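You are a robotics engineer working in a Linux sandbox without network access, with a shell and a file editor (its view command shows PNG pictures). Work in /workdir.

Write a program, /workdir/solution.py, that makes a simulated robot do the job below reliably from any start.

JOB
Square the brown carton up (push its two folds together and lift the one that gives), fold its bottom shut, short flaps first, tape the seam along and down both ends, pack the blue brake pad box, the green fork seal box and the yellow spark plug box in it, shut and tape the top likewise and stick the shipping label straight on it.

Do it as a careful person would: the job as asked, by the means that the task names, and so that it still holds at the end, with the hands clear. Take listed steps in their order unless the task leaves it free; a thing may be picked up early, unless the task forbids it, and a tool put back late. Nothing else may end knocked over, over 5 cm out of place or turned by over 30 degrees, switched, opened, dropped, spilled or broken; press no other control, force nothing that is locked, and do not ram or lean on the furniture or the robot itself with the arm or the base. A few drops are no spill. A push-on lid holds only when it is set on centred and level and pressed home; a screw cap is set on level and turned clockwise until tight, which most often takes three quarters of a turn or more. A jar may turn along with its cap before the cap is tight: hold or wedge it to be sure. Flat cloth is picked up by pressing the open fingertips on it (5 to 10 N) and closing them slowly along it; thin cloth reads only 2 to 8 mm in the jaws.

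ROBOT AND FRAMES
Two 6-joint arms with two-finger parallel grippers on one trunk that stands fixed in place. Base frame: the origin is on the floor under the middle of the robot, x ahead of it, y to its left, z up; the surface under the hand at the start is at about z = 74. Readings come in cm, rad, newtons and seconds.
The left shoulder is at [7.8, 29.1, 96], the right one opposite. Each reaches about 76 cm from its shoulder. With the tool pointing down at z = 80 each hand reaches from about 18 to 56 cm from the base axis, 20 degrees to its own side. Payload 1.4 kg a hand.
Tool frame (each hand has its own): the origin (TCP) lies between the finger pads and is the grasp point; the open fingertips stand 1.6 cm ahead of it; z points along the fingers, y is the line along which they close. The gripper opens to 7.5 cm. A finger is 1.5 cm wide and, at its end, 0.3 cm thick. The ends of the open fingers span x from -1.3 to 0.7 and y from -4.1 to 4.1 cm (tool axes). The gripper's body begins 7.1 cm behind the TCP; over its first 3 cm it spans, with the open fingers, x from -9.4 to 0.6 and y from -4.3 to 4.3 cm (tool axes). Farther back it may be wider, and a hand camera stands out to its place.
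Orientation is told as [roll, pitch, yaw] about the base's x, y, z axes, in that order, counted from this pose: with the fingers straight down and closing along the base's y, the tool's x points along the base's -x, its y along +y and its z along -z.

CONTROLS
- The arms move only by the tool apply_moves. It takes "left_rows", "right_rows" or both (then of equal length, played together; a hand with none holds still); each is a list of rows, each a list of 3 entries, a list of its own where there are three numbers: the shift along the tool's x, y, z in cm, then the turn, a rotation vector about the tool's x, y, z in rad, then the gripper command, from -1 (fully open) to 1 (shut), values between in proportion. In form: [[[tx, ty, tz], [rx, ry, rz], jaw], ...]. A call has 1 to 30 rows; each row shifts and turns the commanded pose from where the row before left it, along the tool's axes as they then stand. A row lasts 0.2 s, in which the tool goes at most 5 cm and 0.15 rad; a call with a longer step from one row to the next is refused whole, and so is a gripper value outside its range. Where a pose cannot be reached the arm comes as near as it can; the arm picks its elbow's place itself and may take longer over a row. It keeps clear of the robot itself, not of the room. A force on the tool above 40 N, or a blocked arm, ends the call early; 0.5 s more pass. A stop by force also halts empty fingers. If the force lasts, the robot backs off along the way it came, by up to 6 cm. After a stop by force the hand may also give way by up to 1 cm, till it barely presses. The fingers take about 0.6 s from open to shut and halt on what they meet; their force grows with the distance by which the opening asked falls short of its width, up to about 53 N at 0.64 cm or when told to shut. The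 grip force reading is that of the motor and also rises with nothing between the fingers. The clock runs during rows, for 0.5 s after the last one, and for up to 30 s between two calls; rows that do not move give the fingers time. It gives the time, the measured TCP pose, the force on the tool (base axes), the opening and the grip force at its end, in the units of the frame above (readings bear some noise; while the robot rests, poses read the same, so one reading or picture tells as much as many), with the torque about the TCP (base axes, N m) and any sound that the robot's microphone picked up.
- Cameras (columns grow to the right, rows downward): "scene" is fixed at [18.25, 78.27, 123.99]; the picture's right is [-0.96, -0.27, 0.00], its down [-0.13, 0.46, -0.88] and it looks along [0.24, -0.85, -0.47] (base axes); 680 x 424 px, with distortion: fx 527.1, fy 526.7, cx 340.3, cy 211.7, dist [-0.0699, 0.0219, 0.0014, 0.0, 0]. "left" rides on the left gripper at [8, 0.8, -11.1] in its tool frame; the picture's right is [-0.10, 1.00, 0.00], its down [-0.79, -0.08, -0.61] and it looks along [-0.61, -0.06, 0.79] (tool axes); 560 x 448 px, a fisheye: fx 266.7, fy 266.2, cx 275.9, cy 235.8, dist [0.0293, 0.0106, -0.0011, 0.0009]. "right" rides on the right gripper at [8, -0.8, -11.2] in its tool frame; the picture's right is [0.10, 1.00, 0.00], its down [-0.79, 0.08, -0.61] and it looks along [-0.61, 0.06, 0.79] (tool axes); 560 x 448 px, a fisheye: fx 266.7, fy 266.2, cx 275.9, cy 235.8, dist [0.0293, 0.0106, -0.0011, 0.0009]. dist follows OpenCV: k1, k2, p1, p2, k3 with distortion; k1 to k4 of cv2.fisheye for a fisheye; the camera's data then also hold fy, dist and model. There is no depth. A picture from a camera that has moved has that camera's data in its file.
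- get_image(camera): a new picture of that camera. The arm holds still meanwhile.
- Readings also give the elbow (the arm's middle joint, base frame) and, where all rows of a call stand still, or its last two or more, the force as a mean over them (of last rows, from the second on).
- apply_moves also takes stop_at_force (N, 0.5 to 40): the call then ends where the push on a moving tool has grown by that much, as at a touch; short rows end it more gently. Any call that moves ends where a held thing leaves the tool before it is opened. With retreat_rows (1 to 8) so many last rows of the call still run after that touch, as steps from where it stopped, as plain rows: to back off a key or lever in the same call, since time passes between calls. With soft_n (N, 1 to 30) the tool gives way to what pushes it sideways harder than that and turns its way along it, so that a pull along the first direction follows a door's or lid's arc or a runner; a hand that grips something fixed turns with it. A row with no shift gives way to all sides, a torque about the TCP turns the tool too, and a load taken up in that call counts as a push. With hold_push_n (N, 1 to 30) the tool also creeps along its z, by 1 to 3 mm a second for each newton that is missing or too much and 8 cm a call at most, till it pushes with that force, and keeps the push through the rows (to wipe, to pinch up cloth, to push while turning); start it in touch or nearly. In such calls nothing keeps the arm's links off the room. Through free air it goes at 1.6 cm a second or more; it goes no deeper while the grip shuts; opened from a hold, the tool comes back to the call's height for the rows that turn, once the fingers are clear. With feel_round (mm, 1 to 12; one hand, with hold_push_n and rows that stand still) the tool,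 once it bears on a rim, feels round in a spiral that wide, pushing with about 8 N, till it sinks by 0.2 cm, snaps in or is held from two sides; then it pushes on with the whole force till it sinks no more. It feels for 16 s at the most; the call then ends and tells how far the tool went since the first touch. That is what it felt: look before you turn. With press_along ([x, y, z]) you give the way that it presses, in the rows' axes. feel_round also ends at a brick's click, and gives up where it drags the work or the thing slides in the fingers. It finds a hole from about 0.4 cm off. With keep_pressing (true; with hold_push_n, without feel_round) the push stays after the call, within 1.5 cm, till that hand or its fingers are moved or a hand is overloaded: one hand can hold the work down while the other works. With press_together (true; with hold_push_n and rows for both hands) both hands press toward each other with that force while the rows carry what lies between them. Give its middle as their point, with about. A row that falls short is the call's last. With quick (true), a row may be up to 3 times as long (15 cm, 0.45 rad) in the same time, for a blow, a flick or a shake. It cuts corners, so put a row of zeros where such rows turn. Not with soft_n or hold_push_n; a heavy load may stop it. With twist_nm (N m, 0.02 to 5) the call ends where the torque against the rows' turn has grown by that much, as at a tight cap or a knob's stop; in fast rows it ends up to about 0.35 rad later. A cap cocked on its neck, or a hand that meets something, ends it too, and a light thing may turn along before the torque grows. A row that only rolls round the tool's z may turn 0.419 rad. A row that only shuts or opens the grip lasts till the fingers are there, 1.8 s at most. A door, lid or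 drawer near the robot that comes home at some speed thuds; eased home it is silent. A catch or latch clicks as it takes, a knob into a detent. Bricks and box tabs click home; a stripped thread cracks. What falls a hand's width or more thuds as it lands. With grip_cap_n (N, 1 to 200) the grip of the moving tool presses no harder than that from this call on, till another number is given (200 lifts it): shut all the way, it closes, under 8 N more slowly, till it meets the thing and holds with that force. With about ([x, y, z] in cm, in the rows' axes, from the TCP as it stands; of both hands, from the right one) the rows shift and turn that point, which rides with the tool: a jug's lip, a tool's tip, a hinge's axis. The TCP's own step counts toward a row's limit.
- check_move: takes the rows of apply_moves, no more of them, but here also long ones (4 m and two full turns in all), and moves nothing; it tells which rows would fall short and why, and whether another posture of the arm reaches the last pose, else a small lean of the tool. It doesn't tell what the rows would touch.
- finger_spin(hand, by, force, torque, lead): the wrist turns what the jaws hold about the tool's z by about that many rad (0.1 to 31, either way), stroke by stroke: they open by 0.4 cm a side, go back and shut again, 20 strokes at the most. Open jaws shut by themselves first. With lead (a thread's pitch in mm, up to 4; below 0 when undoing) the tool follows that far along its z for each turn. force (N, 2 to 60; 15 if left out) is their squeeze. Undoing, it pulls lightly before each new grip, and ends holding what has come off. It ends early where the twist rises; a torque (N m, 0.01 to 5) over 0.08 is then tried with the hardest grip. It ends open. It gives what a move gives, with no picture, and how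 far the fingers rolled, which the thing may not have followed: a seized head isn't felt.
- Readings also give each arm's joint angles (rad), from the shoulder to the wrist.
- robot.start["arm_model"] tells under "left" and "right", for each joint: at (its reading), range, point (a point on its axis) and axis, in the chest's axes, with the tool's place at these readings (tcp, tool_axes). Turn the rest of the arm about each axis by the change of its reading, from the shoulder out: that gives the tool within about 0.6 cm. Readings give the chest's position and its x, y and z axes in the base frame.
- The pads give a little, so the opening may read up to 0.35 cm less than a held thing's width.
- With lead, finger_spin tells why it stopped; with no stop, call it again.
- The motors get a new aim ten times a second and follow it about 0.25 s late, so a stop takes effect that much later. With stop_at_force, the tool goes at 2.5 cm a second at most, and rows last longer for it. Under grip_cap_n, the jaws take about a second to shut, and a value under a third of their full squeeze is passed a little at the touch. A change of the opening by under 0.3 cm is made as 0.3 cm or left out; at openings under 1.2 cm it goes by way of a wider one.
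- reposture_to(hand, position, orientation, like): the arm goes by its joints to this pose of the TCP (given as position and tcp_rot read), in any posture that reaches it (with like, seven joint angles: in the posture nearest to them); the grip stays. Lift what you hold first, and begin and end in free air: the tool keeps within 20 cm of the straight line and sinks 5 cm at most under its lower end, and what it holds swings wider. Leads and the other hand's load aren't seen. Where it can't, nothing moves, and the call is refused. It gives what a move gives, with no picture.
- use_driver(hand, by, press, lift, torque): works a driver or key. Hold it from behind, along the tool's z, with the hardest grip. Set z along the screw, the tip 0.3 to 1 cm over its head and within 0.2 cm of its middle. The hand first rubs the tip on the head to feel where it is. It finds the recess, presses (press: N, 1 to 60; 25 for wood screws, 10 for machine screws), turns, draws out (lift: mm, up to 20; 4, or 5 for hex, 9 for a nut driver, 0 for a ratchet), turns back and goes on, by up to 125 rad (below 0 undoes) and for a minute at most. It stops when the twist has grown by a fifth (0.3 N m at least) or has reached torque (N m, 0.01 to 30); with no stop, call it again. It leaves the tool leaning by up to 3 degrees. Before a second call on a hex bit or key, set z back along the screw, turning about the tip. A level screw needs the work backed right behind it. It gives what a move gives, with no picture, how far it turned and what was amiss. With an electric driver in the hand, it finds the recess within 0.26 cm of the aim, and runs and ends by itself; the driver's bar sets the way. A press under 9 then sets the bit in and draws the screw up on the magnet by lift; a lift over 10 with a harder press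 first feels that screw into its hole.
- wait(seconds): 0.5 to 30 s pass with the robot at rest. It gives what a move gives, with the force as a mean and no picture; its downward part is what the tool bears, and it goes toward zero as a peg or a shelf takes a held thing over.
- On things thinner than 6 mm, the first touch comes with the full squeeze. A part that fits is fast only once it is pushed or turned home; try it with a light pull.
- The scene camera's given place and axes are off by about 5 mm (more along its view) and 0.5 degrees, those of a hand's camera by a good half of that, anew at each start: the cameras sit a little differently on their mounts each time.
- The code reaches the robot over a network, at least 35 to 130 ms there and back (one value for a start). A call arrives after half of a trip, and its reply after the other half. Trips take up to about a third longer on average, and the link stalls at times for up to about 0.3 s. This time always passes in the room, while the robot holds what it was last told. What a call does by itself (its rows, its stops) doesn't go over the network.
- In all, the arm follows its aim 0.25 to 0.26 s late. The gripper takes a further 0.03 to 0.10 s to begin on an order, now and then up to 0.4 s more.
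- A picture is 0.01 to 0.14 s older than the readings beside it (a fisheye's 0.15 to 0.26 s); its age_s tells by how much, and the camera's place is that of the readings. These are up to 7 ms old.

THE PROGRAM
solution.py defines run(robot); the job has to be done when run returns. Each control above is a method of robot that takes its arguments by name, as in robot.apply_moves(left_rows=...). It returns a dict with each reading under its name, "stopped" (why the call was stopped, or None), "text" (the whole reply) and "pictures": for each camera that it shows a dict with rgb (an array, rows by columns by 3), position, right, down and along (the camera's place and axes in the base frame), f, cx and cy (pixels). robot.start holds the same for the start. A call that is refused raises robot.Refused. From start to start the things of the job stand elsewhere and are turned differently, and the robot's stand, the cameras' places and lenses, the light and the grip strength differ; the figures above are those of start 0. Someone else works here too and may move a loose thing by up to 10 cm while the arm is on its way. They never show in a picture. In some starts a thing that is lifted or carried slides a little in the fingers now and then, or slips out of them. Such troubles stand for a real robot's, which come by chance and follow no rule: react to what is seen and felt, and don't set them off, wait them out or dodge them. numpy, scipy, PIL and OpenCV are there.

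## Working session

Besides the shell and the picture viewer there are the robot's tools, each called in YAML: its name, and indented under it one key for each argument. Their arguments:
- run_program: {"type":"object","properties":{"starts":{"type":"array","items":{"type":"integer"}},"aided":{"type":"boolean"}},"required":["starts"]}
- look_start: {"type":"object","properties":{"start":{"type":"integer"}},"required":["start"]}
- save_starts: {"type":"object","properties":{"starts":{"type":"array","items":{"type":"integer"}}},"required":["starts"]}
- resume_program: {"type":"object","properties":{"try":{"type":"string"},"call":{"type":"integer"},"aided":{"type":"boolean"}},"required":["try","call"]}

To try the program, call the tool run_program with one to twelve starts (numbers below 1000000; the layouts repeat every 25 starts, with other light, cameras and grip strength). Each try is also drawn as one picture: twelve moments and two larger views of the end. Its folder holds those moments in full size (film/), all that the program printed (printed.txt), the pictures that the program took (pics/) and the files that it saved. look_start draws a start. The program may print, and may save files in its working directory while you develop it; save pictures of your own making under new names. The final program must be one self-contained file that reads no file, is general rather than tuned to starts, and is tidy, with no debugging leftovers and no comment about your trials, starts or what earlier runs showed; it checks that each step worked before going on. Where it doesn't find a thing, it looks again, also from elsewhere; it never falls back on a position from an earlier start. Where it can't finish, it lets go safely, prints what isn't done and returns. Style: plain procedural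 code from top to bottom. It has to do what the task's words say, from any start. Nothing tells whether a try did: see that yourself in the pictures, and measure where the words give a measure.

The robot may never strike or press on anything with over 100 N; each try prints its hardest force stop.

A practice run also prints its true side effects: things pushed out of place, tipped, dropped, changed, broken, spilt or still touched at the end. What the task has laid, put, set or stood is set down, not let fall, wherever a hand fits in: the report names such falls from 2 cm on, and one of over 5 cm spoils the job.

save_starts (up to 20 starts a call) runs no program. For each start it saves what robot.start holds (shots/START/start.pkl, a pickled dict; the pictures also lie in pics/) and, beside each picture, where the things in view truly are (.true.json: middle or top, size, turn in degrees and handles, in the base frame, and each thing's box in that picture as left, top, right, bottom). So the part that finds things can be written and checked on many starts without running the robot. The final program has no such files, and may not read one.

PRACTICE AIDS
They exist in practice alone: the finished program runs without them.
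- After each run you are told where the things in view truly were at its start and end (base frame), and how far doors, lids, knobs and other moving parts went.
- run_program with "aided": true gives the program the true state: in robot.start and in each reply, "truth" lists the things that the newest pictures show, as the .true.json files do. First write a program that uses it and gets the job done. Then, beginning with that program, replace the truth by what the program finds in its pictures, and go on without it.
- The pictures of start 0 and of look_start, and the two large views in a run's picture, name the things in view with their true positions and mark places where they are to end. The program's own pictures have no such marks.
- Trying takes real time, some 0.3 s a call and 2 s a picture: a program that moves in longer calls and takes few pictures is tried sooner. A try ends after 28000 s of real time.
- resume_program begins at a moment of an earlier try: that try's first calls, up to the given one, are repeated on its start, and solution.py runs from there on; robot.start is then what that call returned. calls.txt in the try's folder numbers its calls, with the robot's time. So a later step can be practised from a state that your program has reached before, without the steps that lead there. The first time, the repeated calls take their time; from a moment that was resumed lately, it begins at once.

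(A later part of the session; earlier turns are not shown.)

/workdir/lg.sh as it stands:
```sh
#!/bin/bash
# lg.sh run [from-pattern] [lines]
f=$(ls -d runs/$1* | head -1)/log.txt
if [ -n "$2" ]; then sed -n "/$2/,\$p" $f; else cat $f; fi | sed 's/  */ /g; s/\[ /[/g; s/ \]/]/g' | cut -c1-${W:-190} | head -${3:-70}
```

View /workdir/runs/097_start202/film.png

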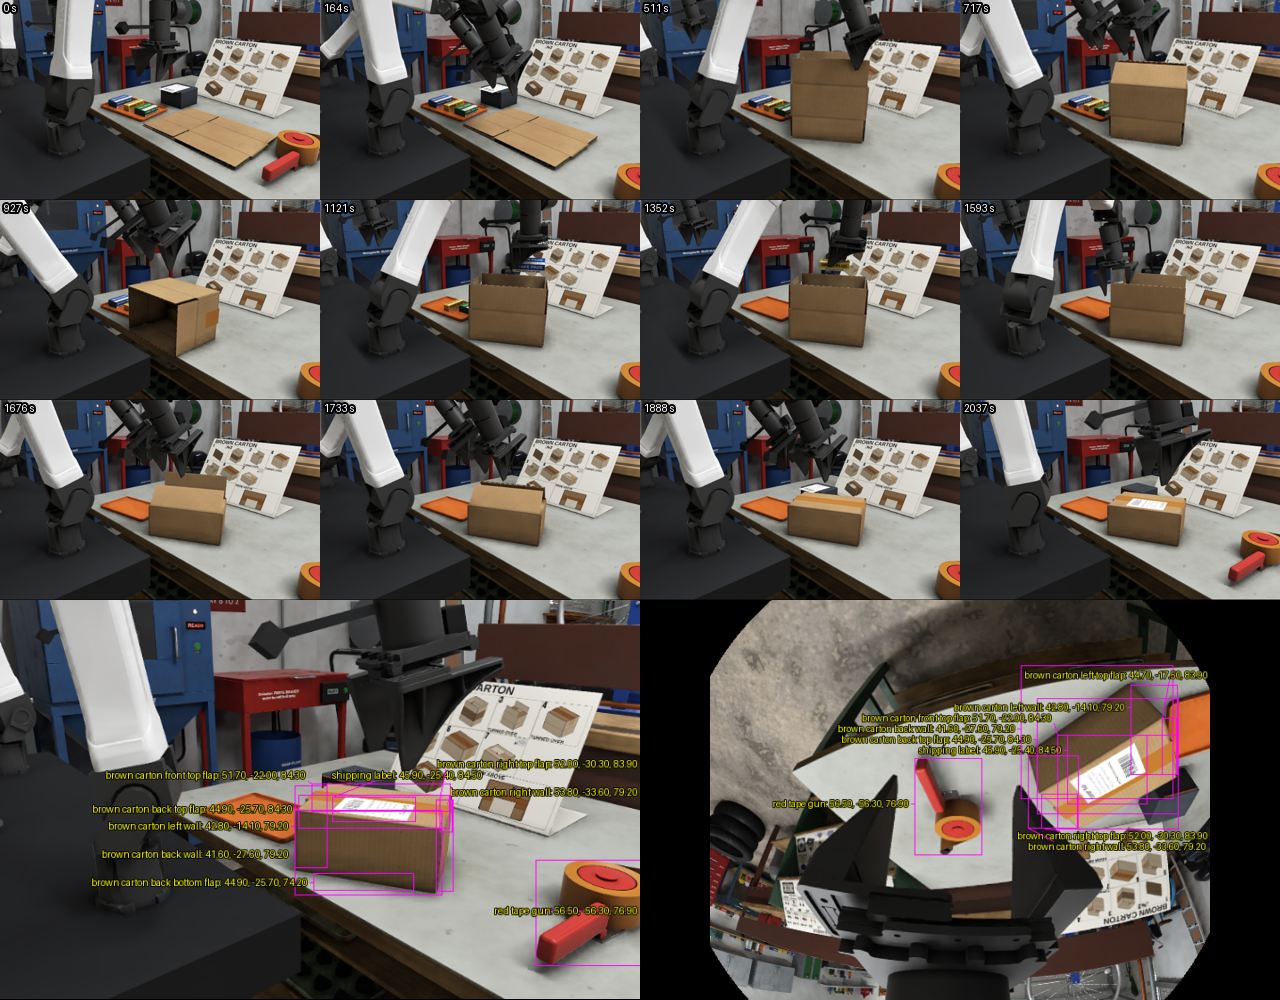

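```bash
cd /workdir && W=230 ./lg.sh 097_start202 "checkpoint stand" 50 | sed -n '1,48p'
```

```text
checkpoint stand call 165
== fold_right_flap 152
carton [-0.04 -0.03 -0.06 90.02] [0.91 0.95 0.91] [0.98 0.99 0.99] err [-0.04 -0.06 0.] spread 0.05 sq 90.5
decide clamp the carton [35. 35. 0. 25.] 1.0
decide clamp the carton [62.48 70.44 -29.58 22.06] 1.0
carton [-0.07 0. -0.01 89.3] [0.95 0.69 0.87] [0.98 0.97 0.99] err [-0.11 -0.06 0.] spread 0.05 sq 90.5
clamp #182 [42.3, -23.0, 86.6] -91.0 90 fb=1 ft=1 lt=1 lw=90 L[50.8 -8.1 89.] e[-0.3 -0.2 0.2] F[-5 13 0] g7.4 d5.0/8 R[50.3 -38. 88.3] e[0. -0.1 -0.1] F[2 -11 -1] g7.4 d4.4/9
force 8.000000000000002
half #183 [41.6, -26.9, 87.6] -71.0 90 fb=1 ft=1 lt=1 lw=87 L[44.9 -10.4 90.] e[-0.2 -1. 0.3] F[0 4 0] g7.4 d5.4/11 R[54.2 -38.8 89.1] e[0.6 -0.7 -0.3] F[1 -5 1] g7.4 d4.9/13
turned #184 [41.1, -30.3, 87.9] -51.0 90 fb=1 ft=1 lt=1 lw=86 L[39.2 -13.5 90.8] e[-0.1 -1.4 1.] F[-8 10 -1] g7.4 d4.1/11 R[57.2 -37.3 88.8] e[0.7 -0.6 -0.7] F[2 -3 -1] g7.4 d4.5/13
down #185 [40.8, -29.7, 86.7] -52.0 90 fb=1 ft=1 lt=1 lw=86 L[38.9 -12.7 89.] e[-0.5 -0.5 0.2] F[-6 7 2] g7.4 d4.5/12 R[56.7 -36.7 88.4] e[0.2 -0. -0.1] F[3 -6 2] g7.4 d4.1/11
free #187 [40.9, -29.6, 86.6] -52.0 90 fb=1 ft=1 lt=1 lw=86 L[37.2 -9.8 88.7] e[-0.4 -0.2 -0.1] F[1 -3 0] g7.5 d1.2/2 R[58.7 -39.4 88.5] e[0.5 -0.2 0.] F[-3 5 0] g7.5 d0.8/2
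carton [0.1 -0.14 3.24 93.66] [0.84 0.59 0.91] [0.97 0.97 0.99] err [0.02 0.13 0.] spread 0.05 sq 86.4
decide hold the carton [55.96 6.51] 1.0
carton [0.13 -0.17 -0.07 94.29] [0.92 0.58 0.95] [0.97 0.99 0.99] err [0.14 -0.04 0.] spread 0.06 sq 86.4
pinch #208 [41.1, -29.5, 86.7] -52.0 90 ft=1 lt=1 lw=86 L[37.9 -25.6 97.] e[0. 0. 0.1] F[-2 4 0] g0.3 d3.9/7 R[27.7 -44.7 98.5] e[0.1 -0.4 0.] F[-1 1 -2] g7.5 d0.3/1
plan fold a short flap 0.95 -15:[22, -1, 3] 40:[15, 1, 3] 65:[14, 1, 3] 90:[13, 1, 3] 123:[13, 1, 3] 152:[15, 1, 2]
a0 #213 [41.3, -29.7, 86.7] -52.0 90 rb=11 ft=1 lt=1 lw=87 L[38. -25.8 97.] e[0.2 -0.2 0.] F[-6 8 1] g0.3 d2.7/3 R[50.8 -40.5 96.9] e[-0.4 0.4 -0.4] F[7 -3 0] g7.2 d2.2/2
a12 #214 [41.3, -29.7, 86.6] -52.0 90 rb=14 ft=1 lt=1 lw=87 L[38. -25.8 97.] e[0.2 -0.1 0.] F[-6 8 1] g0.3 d2.7/3 R[50.5 -40.2 96.9] e[-0. -0.3 -0.3] F[6 -6 2] g7.2 d2.7/4
a30 #215 [41.3, -29.7, 86.6] -52.0 90 rb=20 ft=1 lt=1 lw=87 L[38. -25.8 97.] e[0.2 -0.1 0.] F[-1 0 6] g0.3 d2.9/4 R[50.2 -39.6 96.8] e[0.6 -1.2 0.3] F[6 -5 3] g7.2 d2.9/5
a60 #216 [41.9, -29.2, 86.6] -50.0 90 bb=-3 fb=-1 rb=53 ft=-3 lt=1 lw=85 L[38.4 -25.5 97.] e[0.6 0.1 0.] F[-2 1 5] g0.3 d3.2/5 R[50.3 -36.3 94.7] e[-0.8 -1.5 0.6] F[-6 -3 3] g7.2 d2.7/4
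a90 #217 [42.1, -29.1, 86.6] -50.0 90 bb=-2 fb=-1 rb=90 ft=-4 lt=1 lw=87 L[38.5 -25.4 97.] e[0.6 0.2 0.1] F[-1 1 4] g0.3 d3.9/6 R[49.7 -35.2 91.3] e[-1.6 -0.8 0.1] F[-3 0 7] g7.2 d2.5/2
k106 #218 [42.1, -29.1, 86.6] -50.0 90 bb=-2 fb=-1 rb=91 ft=-4 lt=1 lw=87 L[38.5 -25.4 97.] e[0.6 0.2 0.] F[-1 1 4] g0.3 d3.9/6 R[49.8 -35.2 91.3] e[-1.4 -1. 1.5] F[2 -2 10] g6.9 d2.1/2
TROUBLE a short flap does not give
== fold_right_flap 152
carton [0.52 0.61 0.81 93.21] [0.72 0.72 0.84] [0.97 0.96 0.95] err [-0.04 -0.05 0.] spread 0.06 sq 87.5
decide hold the carton [56.13 6.54] 1.0
carton [-0.07 -0.02 -0.23 92.45] [0.67 0.46 0.98] [0.96 0.95 1.] err [-0.11 -0.08 0.] spread 0.04 sq 87.5
pinch #243 [41.7, -29.2, 86.6] -51.0 90 bb=-1 rb=48 ft=-1 lt=1 lw=87 L[38.3 -25.3 97.1] e[-0.1 0.1 0.2] F[-1 2 4] g0.3 d4.1/7 R[27.6 -44.3 98.6] e[0.1 -0. 0.1] F[-1 1 -1] g7.5 d0.5/1
plan fold a short flap 0.61 -15:[24, 5, 2] 40:[17, 0, 2] 65:[17, 0, 2] 90:[17, 0, 2] 123:[17, 0, 2] 152:[19, 1, 2]
a0 #248 [41.7, -29.3, 86.6] -51.0 90 bb=-1 rb=48 lt=1 lw=87 L[38.4 -25.3 97.1] e[-0. 0. 0.1] F[-2 4 3] g0.3 d2.9/3 R[51.1 -38.9 96.8] e[-0.9 1.3 -0.3] F[3 -1 1] g7.2 d1.1/1
a12 #249 [41.7, -29.3, 86.6] -51.0 90 bb=-1 rb=48 lt=1 lw=87 L[38.4 -25.3 97.1] e[-0. 0. 0.1] F[-2 4 2] g0.3 d2.9/3 R[50. -37.8 96.6] e[-1.3 1.4 -0.4] F[6 -1 1] g7.2 d0.8/2
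a30 #250 [41.7, -29.3, 86.6] -51.0 90 bb=-1 rb=49 lt=1 lw=87 L[38.4 -25.4 97.1] e[-0.1 -0.1 0.2] F[-2 5 2] g0.3 d3.0/4 R[49. -36.6 95.7] e[-1.2 1.2 -0.7] F[5 -2 2] g7.2 d0.9/2
a60 #251 [41.9, -29.2, 86.6] -50.0 90 bb=-2 rb=69 ft=-1 lt=1 lw=87 L[38.4 -25.3 97.2] e[-0. -0. 0.2] F[-1 0 4] g0.3 d3.5/5 R[50.5 -33.7 93.8] e[-1.1 0.5 -0.4] F[-6 1 -1] g7.2 d1.2/1
a90 #252 [42.0, -29.1, 86.6] -50.0 90 bb=-2 rb=97 ft=-2 lt=1 lw=87 L[38.5 -25.3 97.2] e[0.1 0. 0.2] F[0 0 5] g0.3 d4.1/7 R[50.7 -33. 90.6] e[-1.5 0.4 -0.7] F[1 1 4] g7.2 d1.3/3
k106 #253 [42.0, -29.1, 86.6] -50.0 90 bb=-2 rb=101 ft=-2 lt=1 lw=87 L[38.5 -25.3 97.2] e[0.1 0. 0.2] F[1 1 5] g0.3 d4.1/7 R[50.7 -33. 90.1] e[-1.4 0.3 0.3] F[3 -3 6] g6.9 d1.2/3
k123 #254 [42.0, -29.1, 86.6] -50.0 90 bb=-2 rb=122 ft=-2 lt=1 lw=87 L[38.6 -25.3 97.2] e[0.1 0. 0.2] F[0 0 4] g0.3 d4.1/7 R[51.2 -33.4 87.8] e[-1.1 0. -0.1] F[-6 2 1] g6.3 d1.4/1
k135 #255 [42.1, -29.1, 86.6] -50.0 90 bb=-2 rb=137 ft=-2 lt=1 lw=88 L[38.6 -25.3 97.2] e[0.1 0. 0.2] F[0 1 5] g0.3 d4.1/7 R[51.6 -33.6 87.6] e[-1. -0. -0.3] F[-5 1 2] g3.7 d1.6/2
k152 #256 [42.1, -29.0, 86.6] -50.0 90 bb=-2 rb=157 ft=-2 lt=1 lw=90 L[38.6 -25.2 97.2] e[0.2 0.1 0.2] F[0 0 5] g0.3 d4.1/7 R[52.3 -34. 87.5] e[-1. -0.2 -0.6] F[-7 2 1] g1.9 d1.5/2
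free #260 [42.1, -29.0, 86.6] -49.0 90 bb=-2 rb=95 ft=-2 lt=1 lw=90 L[38.6 -25.3 97.2] e[0.2 0. 0.2] F[0 0 5] g0.3 d4.1/7 R[52.4 -33.4 95.4] e[0.2 0.1 0.1] F[-5 1 -2] g7.0 d0.6/2
== push_left_flap
carton [0.14 0.65 2.52 91.01] [0.87 0.76 0.94] [0.98 0.98 1.] err [-0.04 -0.03 0.] spread 0.11 sq 89.7
decide hold the carton [21.92 6.92] 1.0
carton [-0.07 0.13 -0.09 90.8] [0.84 0.78 0.63] [0.99 0.97 0.98] err [-0.11 0.1 0.] spread 0.10 sq 89.7
pinch #278 [42.2, -28.9, 86.6] -49.0 90 bb=-1 rb=95 bt=1 ft=-1 lw=89 L[40.7 -7.3 103.3] e[0.2 0.4 -0.2] F[3 -3 2] g7.5 d1.1/1 R[47.2 -34.7 96.4] e[0.1 0. 0.1] F[5 0 5] g0.3 d0.7/1
plan fold a short flap 0.98 -15:[-13, 11, -3, 1] 30:[-13, 11, -3, 1] 50:[-13, 11, -3, 1] 70:[-13, 11, -3, 1] 100:[-13, 11, -4, 1] 128:[-11, 3, 1, 1]
a0 #284 [42.2, -28.8, 86.6] -49.0 90 bb=-1 lb=2 rb=95 ft=-1 lt=1 lw=88 L[36.1 -19.3 98.9] e[-0. -0.1 1.1] F[-3 3 1] g0.0 d0.8/1 R[47.2 -34.7 96.4] e[0.1 0. 0.1] F[4 -2 3] g0.3 d2.3/5
a12 #285 [42.2, -28.8, 86.6] -49.0 90 bb=-1 lb=12 rb=95 ft=-1 lt=1 lw=88 L[36.8 -20.3 98.8] e[-0.1 -0.1 0.7] F[-2 2 -2] g0.0 d1.2/1 R[47.2 -34.7 96.4] e[0.1 0.1 0.1] F[5 -3 2] g0.3 d2.3/5
```

```bash
cd /workdir && W=230 ./lg.sh 097_start217 "checkpoint ready" 115
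```

```text
checkpoint ready call 95
== square_up
carton [0.18 -0.03 0.01 1.27] [0.95 1. 0.98] [0.95 0.99 0.99] err [-0.1 -0.06 -0.11] spread 0.08 sq 2.0
decide hold the left fold [17.4 30.] 1.0
decide slide the carton [29.84 35.05] 1.0
decide lift the right fold [24.15] 0.87
decide bend the walls [33.13 48.94] 1.0
carton [-0.15 0.03 -0.34 1.55] [0.99 0.97 1.] [0.93 0.98 0.99] err [-0.25 -0.03 -0.07] spread 0.13 sq 2.0
 !! 116 ['4.9/6', '2.2/1'] stopped in row 4 (left hand): the force on the tool passed its limit at 40 N (the readings are from after the stop); the commanded pose is now the measured one
TROUBLE a move was stopped in row 4 (left hand): the force on the tool passed its limit at 40 N (the readings are from after the stop); the commanded pose is now the measured one
== square_up
carton [0.15 -0.06 0.43 1.16] [0.79 1. 0.99] [0.96 0.99 1.] err [-0.1 -0.09 -0.12] spread 0.09 sq 2.0
decide hold the left fold [16.98 29.98] 1.0
decide slide the carton [28.26 36.74] 1.0
decide lift the right fold [24.11] 0.84
decide bend the walls [33.6 49.75] 1.0
carton [-0.1 0.02 -0.39 1.75] [1. 1. 1.] [0.92 0.97 0.99] err [-0.2 -0.07 -0.05] spread 0.12 sq 2.0
in #142 [48.1, -26.6, 74.2] -90.0 0 lw=2 L[45. -15.6 74.3] e[-0.5 -0.1 -0.1] F[-6 10 7] g0.0 d2.5/3 R[44.5 -53.4 74.6] e[-0.7 0.5 -0.3] F[2 -8 0] g1.2 d2.4/4
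F #143 [48.2, -26.5, 74.3] -90.0 0 lw=2 L[45. -15.6 74.2] e[-0.5 0. -0.1] F[-3 15 8] g0.0 d7.1/14 R[44.6 -53.5 74.8] e[-0.6 0.5 -0.2] F[-1 -13 -2] g1.1 d8.3/18
a8 #144 [48.1, -26.6, 74.2] -90.0 0 lw=11 L[45. -15.5 74.2] e[-0.5 0.1 -0.2] F[-5 22 7] g0.0 d11.3/22 R[44.5 -53.3 76.8] e[-0.6 0.6 0.4] F[1 -19 0] g1.1 d11.5/27
a18 #145 [48.1, -26.6, 74.2] -91.0 0 lw=20 L[45. -15.5 74.2] e[-0.5 0. -0.2] F[-2 18 7] g0.0 d9.8/19 R[44.5 -52.6 79.2] e[-0.7 0.7 0.2] F[1 -19 3] g1.1 d9.8/22
a32 #146 [48.2, -26.7, 74.2] -91.0 0 lw=40 L[45.1 -15.5 74.2] e[-0.5 0. -0.2] F[-2 13 6] g0.0 d6.3/12 R[44.4 -50.1 83.5] e[-0.8 1.6 1.2] F[2 -12 5] g1.2 d5.8/13
a48 #147 [48.2, -26.7, 74.2] -91.0 0 lw=57 L[45.1 -15.6 74.2] e[-0.4 -0. -0.2] F[-2 10 7] g0.0 d3.8/7 R[44.4 -46.8 86.5] e[-0.8 2.2 1.] F[3 -9 4] g1.2 d2.6/4
a62 #148 [48.2, -26.8, 74.2] -91.0 0 lw=69 L[45.1 -15.6 74.2] e[-0.4 -0. -0.2] F[0 5 10] g0.0 d2.9/3 R[44.5 -44.2 87.9] e[-0.7 1.8 0.3] F[3 -6 2] g1.2 d1.3/1
nest #149 [48.9, -26.6, 74.2] -87.0 0 lw=78 L[45.1 -15.6 74.2] e[-0.4 -0. -0.2] F[0 4 10] g0.0 d2.9/3 R[46.5 -42.3 87.9] e[-0.5 -0. 0.5] F[1 -5 2] g2.8 d0.9/1
up #150 [49.0, -26.4, 74.3] -86.0 1 lw=79 L[45. -15.4 74.4] e[-0.5 0.4 -1.8] F[0 1 -4] g0.0 d5.4/7 R[46.9 -42.3 88.] e[-0.2 -0.8 0.2] F[1 -5 3] g2.8 d1.4/3
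slid #151 [48.9, -34.3, 74.6] -84.0 2 lw=78 L[44.5 -23.4 74.8] e[-1. 0.4 -1.5] F[-5 8 0] g0.0 d4.5/9 R[47.2 -50.8 87.9] e[0.3 -1.3 0.] F[-2 2 4] g3.1 d2.6/4
a78 #152 [49.0, -34.4, 74.7] -84.0 3 lw=93 R[46.8 -47.4 88.2] e[-0.2 0.7 -0.2] F[3 -4 4] g3.2 d2.1/4
a95 #155 [48.9, -34.5, 74.2] -84.0 0 fb=1 lw=104 R[46.4 -44. 88.] e[-0.6 0.1 -0.9] F[2 -4 5] g3.2 d2.0/5
a118 #156 [48.9, -34.5, 74.2] -84.0 0 fb=1 lw=124 R[46. -39.5 86.4] e[-1.1 -0.8 -1.] F[2 -3 3] g3.1 d1.4/4
a122 #157 [48.9, -34.5, 74.2] -84.0 0 fb=1 lw=128 R[46. -38.5 85.8] e[-1.1 -0.8 -1.1] F[2 -2 2] g3.1 d0.9/3
a126 #158 [48.9, -34.5, 74.2] -84.0 0 fb=1 lw=131 R[45.9 -37.9 85.3] e[-1.2 -1. -1.1] F[2 -2 3] g3.1 d0.8/3
a130 #159 [48.9, -34.5, 74.2] -84.0 0 fb=1 lw=135 R[45.8 -37.2 84.8] e[-1.3 -1.1 -1.] F[2 -1 2] g3.1 d0.9/3
held #160 [49.0, -34.5, 74.2] -84.0 0 fb=1 lw=135 L[27.2 36. 99.1] e[-0.3 -0.2 0.6] F[2 0 2] g0.0 d0.9/1 R[45.9 -37.2 84.8] e[-1.3 -1.1 -1.] F[2 -1 2] g3.1 d0.8/2
free #162 [49.5, -34.5, 74.2] -83.0 0 fb=1 rw=92 L[27.2 36. 99.1] e[-0.4 -0.1 0.6] F[2 0 1] g0.0 d0.8/1 R[47.1 -48.4 92.8] e[0.2 -0.1 0.5] F[-4 4 0] g3.1 d0.9/1
carton [1.65 1.41 7.64 92.05] [0.78 0.83 0.92] [0.97 0.98 0.99] err [0.01 0.03 -0.03] spread 0.05 sq 91.7
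checkpoint square call 168
== tip_over -1
carton [-0.12 -0.09 -0.07 91.83] [0.77 0.86 0.9] [0.97 0.98 0.99] err [-0.1 -0.06 -0.03] spread 0.06 sq 91.7
decide clamp the carton [60.12 -0.48 11.21 34.73] 1.0
decide clamp the carton [65.76 15.24 -2.63 23.65] 0.84
carton [-0.14 -0.15 -0.22 91.68] [0.77 0.73 0.89] [0.93 0.98 0.99] err [-0.24 -0.21 -0.03] spread 0.09 sq 91.7
clamp #185 [49.5, -34.1, 74.2] -83.0 0 fb=1 lw=87 L[45.9 -20.2 80.9] e[0.1 -0.2 0.5] F[-4 12 2] g7.4 d5.0/9 R[48.8 -49.9 81.2] e[-0. -0.3 0.] F[4 -11 -2] g7.4 d4.9/11
force 8.0
half #186 [43.6, -31.0, 83.1] -84.0 32 fb=1 lw=79 L[43.9 -16.7 88.4] e[-0.1 0.2 -1.7] F[-2 9 -3] g7.4 d7.1/12 R[46.6 -46.1 91.7] e[0.3 0.5 1.2] F[1 -6 -1] g7.4 d4.2/8
turned #187 [36.3, -27.1, 88.9] -85.0 96 fb=1 bt=1 lw=78 L[43.4 -13.3 88.4] e[0.1 0.1 -0.5] F[-6 10 -1] g7.4 d3.8/8 R[45.5 -42.7 90.6] e[0.5 0.4 1.] F[-3 -5 -1] g7.4 d4.1/10
down #188 [36.0, -26.5, 87.3] -82.0 92 fb=1 bt=4 lw=71 L[42.3 -13.5 87.8] e[-1. -0.2 -0.] F[0 7 3] g7.4 d2.9/7 R[45.3 -42.8 89.3] e[0.4 0.3 0.7] F[-1 -8 1] g7.4 d4.4/10
free #190 [35.9, -26.6, 86.6] -82.0 90 fb=1 lw=72 L[43.1 -10.1 87.3] e[0. 0.2 -0.5] F[5 -3 1] g7.5 d1.8/4 R[45.2 -46.1 89.] e[0.1 -0. 0.3] F[-4 3 -1] g7.5 d1.1/1
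carton [-1.19 2.27 8.44 91.12] [0.4 0.43 0.52] [0.96 0.78 0.96] err [-0.14 2.37 0.] spread 1.65 sq 72.9
checkpoint stand call 196
== fold_right_flap 152
carton [-0. -0.07 -0.06 89.79] [0.39 0.37 0.52] [0.96 0.76 0.96] err [-0.14 2.3 0.] spread 1.56 sq 72.9
decide clamp the carton [35. 35. 0. 25.] 1.0
decide clamp the carton [56.21 61.14 0.45 24.55] 1.0
carton [0.78 -3.67 1.5 90.95] [0.38 0.28 0.38] [0.97 0.96 0.97] err [0.64 -1.38 0.] spread 1.60 sq 72.9
clamp #216 [34.9, -27.1, 86.7] -80.0 90 fb=1 lb=1 lw=88 L[41.3 -10.9 89.2] e[0.2 -0.1 0.4] F[-3 12 0] g7.4 d5.6/11 R[47. -40.6 89.3] e[0.1 -0.3 0.] F[3 -11 -1] g7.4 d4.9/11
force 8.000000000000002
half #217 [37.4, -28.1, 87.2] -65.0 88 fb=1 lb=1 lw=87 L[39.6 -10.7 89.6] e[0.1 -0.6 -0.2] F[-3 7 -2] g7.4 d7.2/15 R[52.1 -38.2 90.6] e[0.6 -0.5 0.3] F[1 -6 1] g7.4 d5.3/13
turned #218 [38.1, -27.3, 87.2] -43.0 86 fb=1 lb=1 lw=67 L[37.7 -11.4 89.9] e[-0.5 -1.2 0.1] F[-8 10 -1] g7.4 d5.1/13 R[56.5 -34.2 91.1] e[0.6 0.3 0.7] F[2 -3 0] g7.4 d4.6/12
down #219 [37.4, -27.0, 87.0] -44.0 91 fb=1 lb=2 lw=66 L[37.5 -10.9 89.2] e[-0.7 -0.8 0.4] F[-5 6 2] g7.4 d4.4/12 R[56.1 -33.9 90.1] e[0.3 0.5 0.7] F[6 -6 2] g7.4 d4.7/12
free #221 [37.5, -27.2, 86.6] -45.0 90 fb=1 lb=1 lw=69 L[36.2 -7.8 88.5] e[-0.3 -0.1 -0.3] F[1 -3 0] g7.5 d1.3/3 R[57.8 -37.2 90.1] e[0.2 -0.3 0.7] F[-4 4 -1] g7.5 d1.2/2
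carton [-3.37 0.66 16.78 91.91] [0.33 0.19 0.46] [0.98 0.9 0.93] err [-1.82 1.66 0.] spread 2.01 sq 69.0
carton [1.43 -2.61 19.47 91.15] [0.43 0.46 0.41] [0.88 0.91 0.95] err [2.98 -1.61 0.] spread 2.31 sq 69.0
decide hold the carton [60.84 8.72] 0.39
carton [-0.96 -0.08 -4.97 91.52] [0.43 0.66 0.08] [0.9 0.98 0.91] err [2.01 -1.69 0.] spread 1.83 sq 69.0
TROUBLE the carton has moved
== fold_right_flap 152
carton [-3.24 1.79 -2.3 92.13] [0.21 0.61 0.14] [0.96 0.97 0.87] err [-1.23 0.1 0.] spread 1.60 sq 69.0
carton [0.94 -0.01 4.16 91.08] [0.31 0.45 0.41] [0.89 0.92 0.94] err [2.95 -1.7 0.] spread 2.24 sq 69.0
decide clamp the carton [34.49 35.08 -7.23 30.45] 1.0
decide clamp the carton [36.44 37.3 13.1 -11.77] -0.11
carton [-4. -0.42 -16.69 95.21] [0.53 0.61 0.] [0.96 0.88 0.97] err [-1.55 -1.32 0.] spread 1.02 sq 75.4
TROUBLE the carton has moved
== fold_right_flap 152
carton [1.27 1.61 9.65 102.03] [0.84 0.59 0.78] [0.99 0.96 0.98] err [-0.21 0.24 0.] spread 0.10 sq 76.2
decide clamp the carton [33.64 32.92 0.59 31.54] 1.0
decide clamp the carton [66.36 59.64 -6.45 14.] 1.0
carton [-0.13 -0.14 -0.12 103.83] [0.84 0.49 0.92] [0.97 0.98 0.99] err [-0.34 0.1 0.] spread 0.07 sq 76.2
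clamp #297 [39.2, -30.0, 86.6] -43.0 90 fb=1 lb=1 rb=2 lw=86 L[34.6 -13.9 88.7] e[-0. -0.2 0.3] F[-8 8 1] g7.4 d4.3/11 R[56.5 -34.6 89.8] e[0.3 -0. 0.] F[10 -9 0] g7.4 d4.4/11
force 8.000000000000002
half #298 [36.2, -26.3, 87.4] -39.0 89 lb=4 rb=2 lw=56 L[36.7 -11.7 89.3] e[0.2 0.2 -0.1] F[-4 1 -2] g7.4 d6.4/14 R[55.3 -33.6 91.2] e[-0.6 1.3 0.5] F[8 -7 -1] g7.4 d3.4/8
turned #299 [37.3, -22.3, 86.3] -26.0 74 lb=1 rb=2 lw=34 L[40.3 -12.8 92.1] e[1.8 -2.6 2.6] F[1 -2 0] g7.5 d2.9/6 R[53.1 -31.3 91.1] e[-2.3 3.7 0.4] F[3 -4 -1] g7.5 d0.9/1
down #300 [37.1, -22.9, 86.1] -23.0 73 lb=1 rb=2 ft=1 lw=36 L[40.4 -13.4 92.1] e[2. -3.2 3.7] F[-2 0 1] g7.5 d1.1/1 R[52.8 -31.2 90.1] e[-2.6 3.8 0.5] F[0 -1 1] g7.5 d2.1/3
free #302 [40.6, -26.8, 86.6] -10.0 90 lb=1 rb=1 ft=1 lt=-1 lw=62 L[36.9 -7.4 88.] e[0.2 0.4 -0.4] F[2 -3 0] g7.5 d1.3/3 R[57.4 -37.6 90.2] e[0.2 -0.1 0.6] F[-5 3 1] g7.5 d1.1/1
carton [-1.53 2.57 42.84 109.7] [0.67 0.6 0.35] [0.96 0.96 0.85] err [-0.73 0.27 0.] spread 0.43 sq 62.0
decide hold the carton [72.74 8.3] 0.6
carton [0.47 0.16 2.23 113.62] [0.84 0.47 0.7] [0.98 0.93 0.96] err [-0.25 0.43 0.] spread 0.30 sq 62.0
pinch #323 [40.6, -26.4, 86.6] -9.0 90 fb=1 lb=1 rb=1 bt=2 ft=2 lt=-1 lw=70 L[34.5 -25.5 98.4] e[0.4 0. 0.9] F[1 -4 10] g0.3 d6.8/12 R[27.3 -44.6 99.] e[-0.2 -0.4 0.5] F[-2 1 -2] g7.5 d0.3/1
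plan fold a short flap -1.38 -15:[24, -8, 4] 40:[15, -4, 4] 65:[12, -1, 5] 90:[11, 2, 4] 123:[12, 5, 4] 152:[16, 6, 2]
TROUBLE there is no room to fold a short flap
== fold_right_flap 152
carton [-0.95 1.08 -1.18 109.54] [0.86 0.43 0.85] [0.96 0.95 0.98] err [-0.28 -0.02 0.] spread 0.11 sq 71.9
decide clamp the carton [8.9 8.81 -45.28 20.52] -0.3
decide clamp the carton [62.83 63.05 12.22 -2.72] -0.11
carton [-0.04 -0.08 -1.66 108.34] [0.8 0.84 0.68] [0.95 0.98 0.99] err [-0.34 -0.07 0.] spread 0.24 sq 71.9
clamp #351 [40.0, -25.7, 86.6] -14.0 90 bb=-4 fb=-4 lb=17 rb=18 lt=-1 lw=70 L[30.4 -13.9 89.5] e[0. -0.2 0.1] F[-14 6 2] g7.4 d6.1/12 R[59.2 -22.8 90.8] e[0.2 -0.1 0.3] F[15 -4 1] g7.4 d5.1/13
force 8.0
 !! 352 ['7.5/18', '5.2/11'] stopped in row 7 (left hand): the arm was blocked (hand on something outside); the commanded pose is now the measured one
half #353 [38.6, -24.7, 86.8] -39.0 90 bb=-2 fb=-4 lb=16 rb=13 lt=-1 lw=69 L[34.4 -10. 90.] e[0.1 0.9 -0.3] F[-4 2 1] g7.4 d6.2/14 R[57.5 -30.2 91.1] e[-0.2 -0.4 -0.4] F[9 -7 -1] g7.4 d4.4/9
turned #354 [39.0, -23.5, 86.9] -64.0 90 bb=-2 fb=-2 lb=16 rb=14 lt=-1 lw=75 L[40.3 -8.2 90.3] e[0.7 1.5 -0.] F[-8 13 -1] g7.4 d6.5/14 R[54.2 -35.4 91.] e[-0.6 0.3 -0.5] F[7 -9 -1] g7.4 d4.3/9
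down #355 [39.3, -23.8, 86.6] -64.0 90 bb=-2 fb=-2 lb=16 rb=14 lt=-1 lw=75 L[40.6 -8.5 90.] e[0.9 1.1 0.7] F[-2 7 4] g7.4 d5.8/13 R[54.4 -35.7 90.9] e[-0.4 -0. 0.4] F[2 -9 3] g7.4 d5.8/12
free #357 [39.6, -24.0, 86.6] -61.0 90 bb=-2 fb=-2 lb=6 rb=5 lt=-1 lw=72 L[38.3 -6.8 89.3] e[0.4 0.4 -0.1] F[3 -3 2] g7.5 d1.1/2 R[56.4 -37.9 90.6] e[-0.2 0.3 0.1] F[-3 2 0] g7.5 d0.8/0
carton [1.01 0.49 -5.68 109.37] [0.89 0.66 0.7] [0.99 0.98 0.99] err [-0.14 0.02 0.] spread 0.06 sq 71.6
decide hold the carton [42.93 7.31] 1.0
carton [-0.04 -0.05 -0.32 108.1] [0.95 0.63 0.87] [0.97 0.99 1.] err [-0.19 -0.07 0.] spread 0.06 sq 71.6
pinch #377 [39.6, -24.0, 86.6] -61.0 90 bb=-1 lb=5 rb=5 lt=-1 lw=72 L[36.3 -18.6 96.5] e[-0.2 0.2 -0.1] F[2 0 1] g0.3 d2.1/4 R[27.5 -44.5 98.7] e[-0.1 -0.3 0.2] F[0 2 -2] g7.5 d0.2/1
plan fold a short flap 0.67 -15:[22, 1, 2] 40:[22, 1, 2] 65:[22, 1, 2] 90:[22, 1, 2] 123:[23, 2, 1] 152:[25, 2, 0]
a0 #382 [39.5, -24.0, 86.6] -61.0 90 bb=-1 lb=5 rb=5 lt=-1 lw=72 L[36.2 -18.6 96.5] e[-0.3 0.2 -0.2] F[2 -2 1] g0.3 d1.2/2 R[47.5 -37.5 97.2] e[0.1 1.1 0.] F[4 -2 2] g7.2 d0.8/1
a12 #383 [39.4, -24.1, 86.6] -61.0 90 bb=-1 lb=5 rb=9 lt=-1 lw=76 L[36.1 -18.6 96.5] e[-0.4 0.2 -0.2] F[2 -2 2] g0.3 d1.2/2 R[47.1 -36.6 97.2] e[-0.1 0.8 0.1] F[5 -3 2] g7.2 d0.8/1
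a30 #384 [39.5, -24.0, 86.6] -60.0 90 bb=-1 lb=5 rb=15 lt=-1 lw=76 L[36.2 -18.6 96.5] e[-0.3 0.2 -0.2] F[4 -2 5] g0.3 d1.2/2 R[46.9 -35.8 97.2] e[0.1 -0.1 0.8] F[4 -4 4] g7.2 d1.6/2
a60 #385 [40.3, -23.5, 86.6] -58.0 90 bb=-5 fb=-2 lb=5 rb=25 ft=-4 lt=-1 lw=74 L[36.7 -18.2 96.5] e[0.2 0.5 -0.2] F[0 2 2] g0.3 d1.8/4 R[49.4 -34.1 95.7] e[-0. -1.7 1.6] F[-6 -5 5] g7.2 d3.7/5
a90 #386 [40.5, -23.2, 86.6] -58.0 90 bb=-5 fb=-2 lb=5 rb=24 ft=-4 lt=-1 lw=74 L[36.8 -18.1 96.5] e[0.3 0.7 -0.2] F[2 0 2] g0.3 d2.2/5 R[51.7 -34.2 93.7] e[1.2 -2.5 2.5] F[0 -6 10] g7.1 d5.3/8
TROUBLE a short flap does not give
FAILED folded a short flap does not give
```

```bash
cd /workdir && W=215 ./lg.sh 097_start204 "checkpoint square" 14;  W=215 ./lg.sh 097_start204 "checkpoint taped" 17; echo; W=215 ./lg.sh 097_start202 "checkpoint taped" 26
```

```text
checkpoint square call 139
== tip_over -1
carton [0.11 -0.02 -0.15 89.37] [0.79 0.76 0.89] [0.98 0.97 0.99] err [0.47 0.82 -0.03] spread 0.10 sq 89.3
decide clamp the carton [63.89 2.04 6.24 26.37] 1.0
decide clamp the carton [65.46 12.16 -2.71 24.12] 0.89
carton [-0.08 -0.03 -0.24 88.89] [1. 0.38 0.8] [1. 0.97 0.99] err [0.39 0.79 -0.03] spread 0.07 sq 89.3
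clamp #157 [54.5, -30.6, 74.2] -85.0 0 fb=1 lt=1 lw=88 L[51.1 -15.6 81.3] e[0.2 -0.1 0.3] F[-5 13 2] g7.4 d5.2/9 R[54.6 -45.3 81.3] e[0.2 0.1 0.1] F[4 -11 -2] g7.4 d4.8/11
force 8.0
half #158 [44.6, -26.4, 83.6] -86.0 44 fb=1 lt=1 lw=84 L[47.7 -11. 90.] e[-0.1 0.1 -0.6] F[-2 8 -2] g7.4 d6.8/12 R[50.2 -40.7 90.5] e[0. 0.3 0.1] F[1 -8 -3] g7.4 d4.6/8
turned #159 [38.0, -21.3, 88.5] -87.0 95 fb=1 lt=1 lw=84 L[46.1 -6.1 89.3] e[0.4 -0.1 -0.1] F[-6 11 -2] g7.4 d3.9/9 R[47.3 -35.8 89.6] e[0.3 0.3 0.] F[-4 -6 -2] g7.4 d4.0/8
down #160 [37.9, -21.5, 87.0] -85.0 90 fb=1 bt=1 lt=1 lw=82 L[45.4 -6.4 88.3] e[-0.3 -0.4 -0.1] F[4 4 3] g7.4 d3.5/8 R[47.4 -36. 88.6] e[0.3 0. 0.1] F[1 -9 0] g7.4 d4.2/9
free #162 [37.7, -21.4, 86.6] -85.0 90 fb=1 lt=1 lw=82 L[45.6 -3.2 88.3] e[0.1 -0.1 -0.1] F[3 -2 0] g7.5 d1.2/2 R[47.2 -39.2 88.6] e[0. -0.1 -0.] F[-5 2 0] g7.5 d0.6/1
carton [-0.51 0.05 3.88 82.17] [0.91 0.6 0.92] [0.99 0.96 0.99] err [0.28 0.8 0.] spread 0.09 sq 81.7
checkpoint stand call 168
checkpoint taped call 429
== tip_over 0
carton [0.11 -0.01 -0.05 91.19] [0.86 0.52 0.78] [0.97 0.96 0.99] err [0.34 0.77 0.] spread 0.07 sq 88.8
decide clamp the carton [69.91 -5.03 0. 27.45] 1.0
decide clamp the carton [71.28 9.96 -3.35 29.4] 1.0
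carton [-0.16 0.08 -0.07 91.05] [0.84 0.52 0.91] [0.96 0.97 0.99] err [0.18 0.85 0.] spread 0.06 sq 88.8
clamp #451 [41.9, -25.7, 86.6] -57.0 90 bb=90 fb=90 rb=95 lt=1 lw=89 L[37.6 -10.4 85.3] e[-0. -0.2 0.4] F[-5 11 1] g7.4 d2.9/8 R[54.1 -35. 85.1] e[-0.1 -0. 0.3] F[6 -10 0] g7.4 d3.5/10
force 8.000000000000002
half #452 [43.8, -23.2, 96.0] -72.0 174 bb=90 fb=90 rb=94 lt=1 lw=89 L[39.7 -8.2 93.6] e[-0.1 -0.2 0.4] F[-4 11 -1] g7.4 d4.6/9 R[49.1 -36. 90.1] e[-0. 0.2 -0.2] F[5 -9 -3] g7.4 d5.0/10
turned #453 [47.1, -21.4, 89.9] -88.0 147 bb=90 fb=90 rb=93 lt=1 lw=89 L[45.2 -6.3 86.2] e[0.8 -0.3 0.3] F[-5 11 -1] g7.4 d3.4/8 R[45.8 -35.7 85.8] e[-0.1 0.1 -0.1] F[-5 -6 -1] g7.4 d3.9/8
down #454 [47.0, -21.4, 89.8] -87.0 147 bb=90 fb=90 rb=93 lt=1 lw=89 L[44.9 -6.3 86.2] e[0.5 -0.3 1.2] F[0 8 3] g7.4 d3.2/7 R[45.9 -35.7 85.4] e[0. 0.1 0.6] F[2 -12 6] g7.4 d3.9/8
free #456 [28.0, -22.0, 88.5] -84.0 150 bb=90 fb=90 rb=93 ft=1 lt=1 lw=89 L[44.1 -3.3 85.3] e[-0.1 -0.3 0.3] F[6 -4 1] g7.5 d1.0/2 R[46. -38.9 84.9] e[0. -0.1 0.] F[-4 4 -1] g7.5 d0.7/1
carton [-13.56 -0.77 19.02 90.07] [0.2 0.06 0.08] [0.79 0.87 0.83] err [2.06 0.3 0.37] spread 2.96 sq 88.8
carton [-17.02 -1.25 8.73 91.82] [0.21 0.04 0.43] [0.74 0.89 0.92] err [-2.68 -0.13 0.02] spread 2.77 sq 88.8
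carton [-11.39 0.52 8.77 91.38] [0.09 0.12 0.16] [0.8 0.88 0.63] err [2.95 1.67 0.05] spread 2.78 sq 88.8
TROUBLE the carton was not found
== tip_over 0

checkpoint taped call 489
== tip_over 0
carton [-0.03 -0.01 0.78 90.07] [0.85 0.55 0.78] [0.99 0.97 0.99] err [0.03 0.06 0.] spread 0.06 sq 90.5
decide clamp the carton [70.71 -3.1 0.48 26.86] 1.0
decide clamp the carton [69.19 4.68 -14.59 23.78] 1.0
carton [-0.19 0.05 0.02 89.66] [0.96 0.65 0.96] [1. 0.96 0.99] err [-0.16 0.11 0.] spread 0.04 sq 90.5
clamp #511 [41.8, -28.6, 86.7] -55.0 90 bb=90 fb=90 rb=94 bt=1 lt=1 lw=90 L[36.8 -13.9 85.2] e[-0. -0.2 0.3] F[-6 11 4] g7.4 d3.6/9 R[53.7 -38.6 84.5] e[0.2 0. -0.] F[6 -7 -2] g7.4 d3.8/10
force 8.000000000000004
half #512 [45.2, -24.5, 95.2] -78.0 168 bb=90 fb=90 rb=93 bt=1 lt=1 lw=90 L[40.7 -9.9 93.1] e[1.8 1. -0.2] F[-2 8 -2] g7.4 d7.0/13 R[47.7 -38.9 90.3] e[-0.3 0.4 -0.] F[3 -8 -3] g7.4 d4.8/9
turned #513 [46.2, -22.4, 90.4] -93.0 172 bb=90 fb=90 rb=93 bt=1 lt=1 lw=90 L[45. -7.6 86.] e[1.7 0.4 -0.] F[-6 10 -1] g7.4 d4.5/9 R[43.9 -37.4 86.4] e[-0.4 0.8 0.2] F[-3 -5 -2] g7.4 d3.2/7
down #514 [45.7, -22.4, 89.7] -92.0 179 bb=90 fb=90 rb=93 bt=1 lt=1 lw=90 L[44.7 -7.8 85.1] e[1.4 0.3 0.1] F[-3 9 1] g7.4 d4.0/8 R[43.8 -37.5 85.4] e[-0.5 0.7 0.2] F[-1 -7 0] g7.4 d3.3/7
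free #516 [45.8, -22.6, 89.5] -92.0 180 bb=90 fb=90 rb=93 bt=1 lt=1 lw=90 L[44. -4.6 84.7] e[0.7 0.5 -0.3] F[5 -4 0] g7.5 d1.5/3 R[44.4 -41.1 85.3] e[0. 0. 0.1] F[-4 2 -1] g7.5 d0.8/2
carton [0.61 0.55 -3.44 89.7] [0.7 0.51 0.71] [0.95 0.97 0.97] err [-0.05 0.1 -0.] spread 0.04 sq 90.5
== tip_over -1
carton [-0.08 0.06 -0.03 89.43] [0.67 0.42 0.74] [0.95 0.97 0.96] err [-0.13 0.16 -0.] spread 0.04 sq 90.5
decide clamp the carton [65.51 -2.16 2.07 25.76] 1.0
decide clamp the carton [69.95 1.56 -0.48 24.33] 1.0
carton [0.16 -0.12 -0.23 88.88] [0.53 0.34 0.73] [0.95 0.91 0.99] err [0.03 0.04 -0.] spread 0.07 sq 90.5
clamp #545 [46.0, -22.7, 89.6] -93.0 180 lb=93 bt=1 lt=1 lw=90 L[44. -7.7 81.2] e[-0.2 -0.2 0.] F[-1 10 2] g7.4 d5.6/10 R[43.2 -37.7 81.4] e[-0.2 -0.2 0.1] F[1 -10 -2] g7.4 d4.1/9
force 8.000000000000004
half #546 [51.2, -22.7, 91.7] -93.0 147 lb=92 bt=1 lt=1 lw=90 L[44.8 -7.6 85.5] e[1.1 0.1 0.3] F[-4 10 0] g7.4 d5.7/11 R[44.4 -37.5 86.1] e[0.4 0.2 0.5] F[-2 -6 1] g7.4 d4.0/9
turned #547 [56.0, -23.3, 85.0] -91.0 114 lb=92 bt=1 lt=1 lw=90 L[47.2 -8.4 83.5] e[2.7 -0.4 1.4] F[-4 12 2] g7.4 d4.5/7 R[47.2 -38. 83.3] e[1.5 0. 1.1] F[-2 -8 2] g7.4 d4.6/11
down #548 [53.7, -22.6, 79.2] -91.0 90 lb=92 bt=1 lt=1 lw=90 L[45.9 -7.8 81.4] e[1.4 0.2 0.3] F[3 7 5] g7.4 d4.3/7 R[45.6 -37.4 80.8] e[-0.1 0.7 -0.4] F[-1 -7 2] g7.4 d3.6/7
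free #550 [53.7, -22.6, 79.2] -90.0 90 lb=92 bt=1 lt=1 lw=90 L[45.1 -4.6 80.8] e[0.7 0.4 -0.3] F[5 -3 -1] g7.5 d1.6/3 R[46.1 -41.1 81.3] e[0.3 -0.1 0.1] F[-5 2 0] g7.5 d0.9/2
carton [0.76 0.59 -1.94 89.17] [0.87 0.63 0.95] [0.98 0.97 0.99] err [-0.11 0.09 0.07] spread 0.08 sq 90.5
checkpoint upright call 556
```

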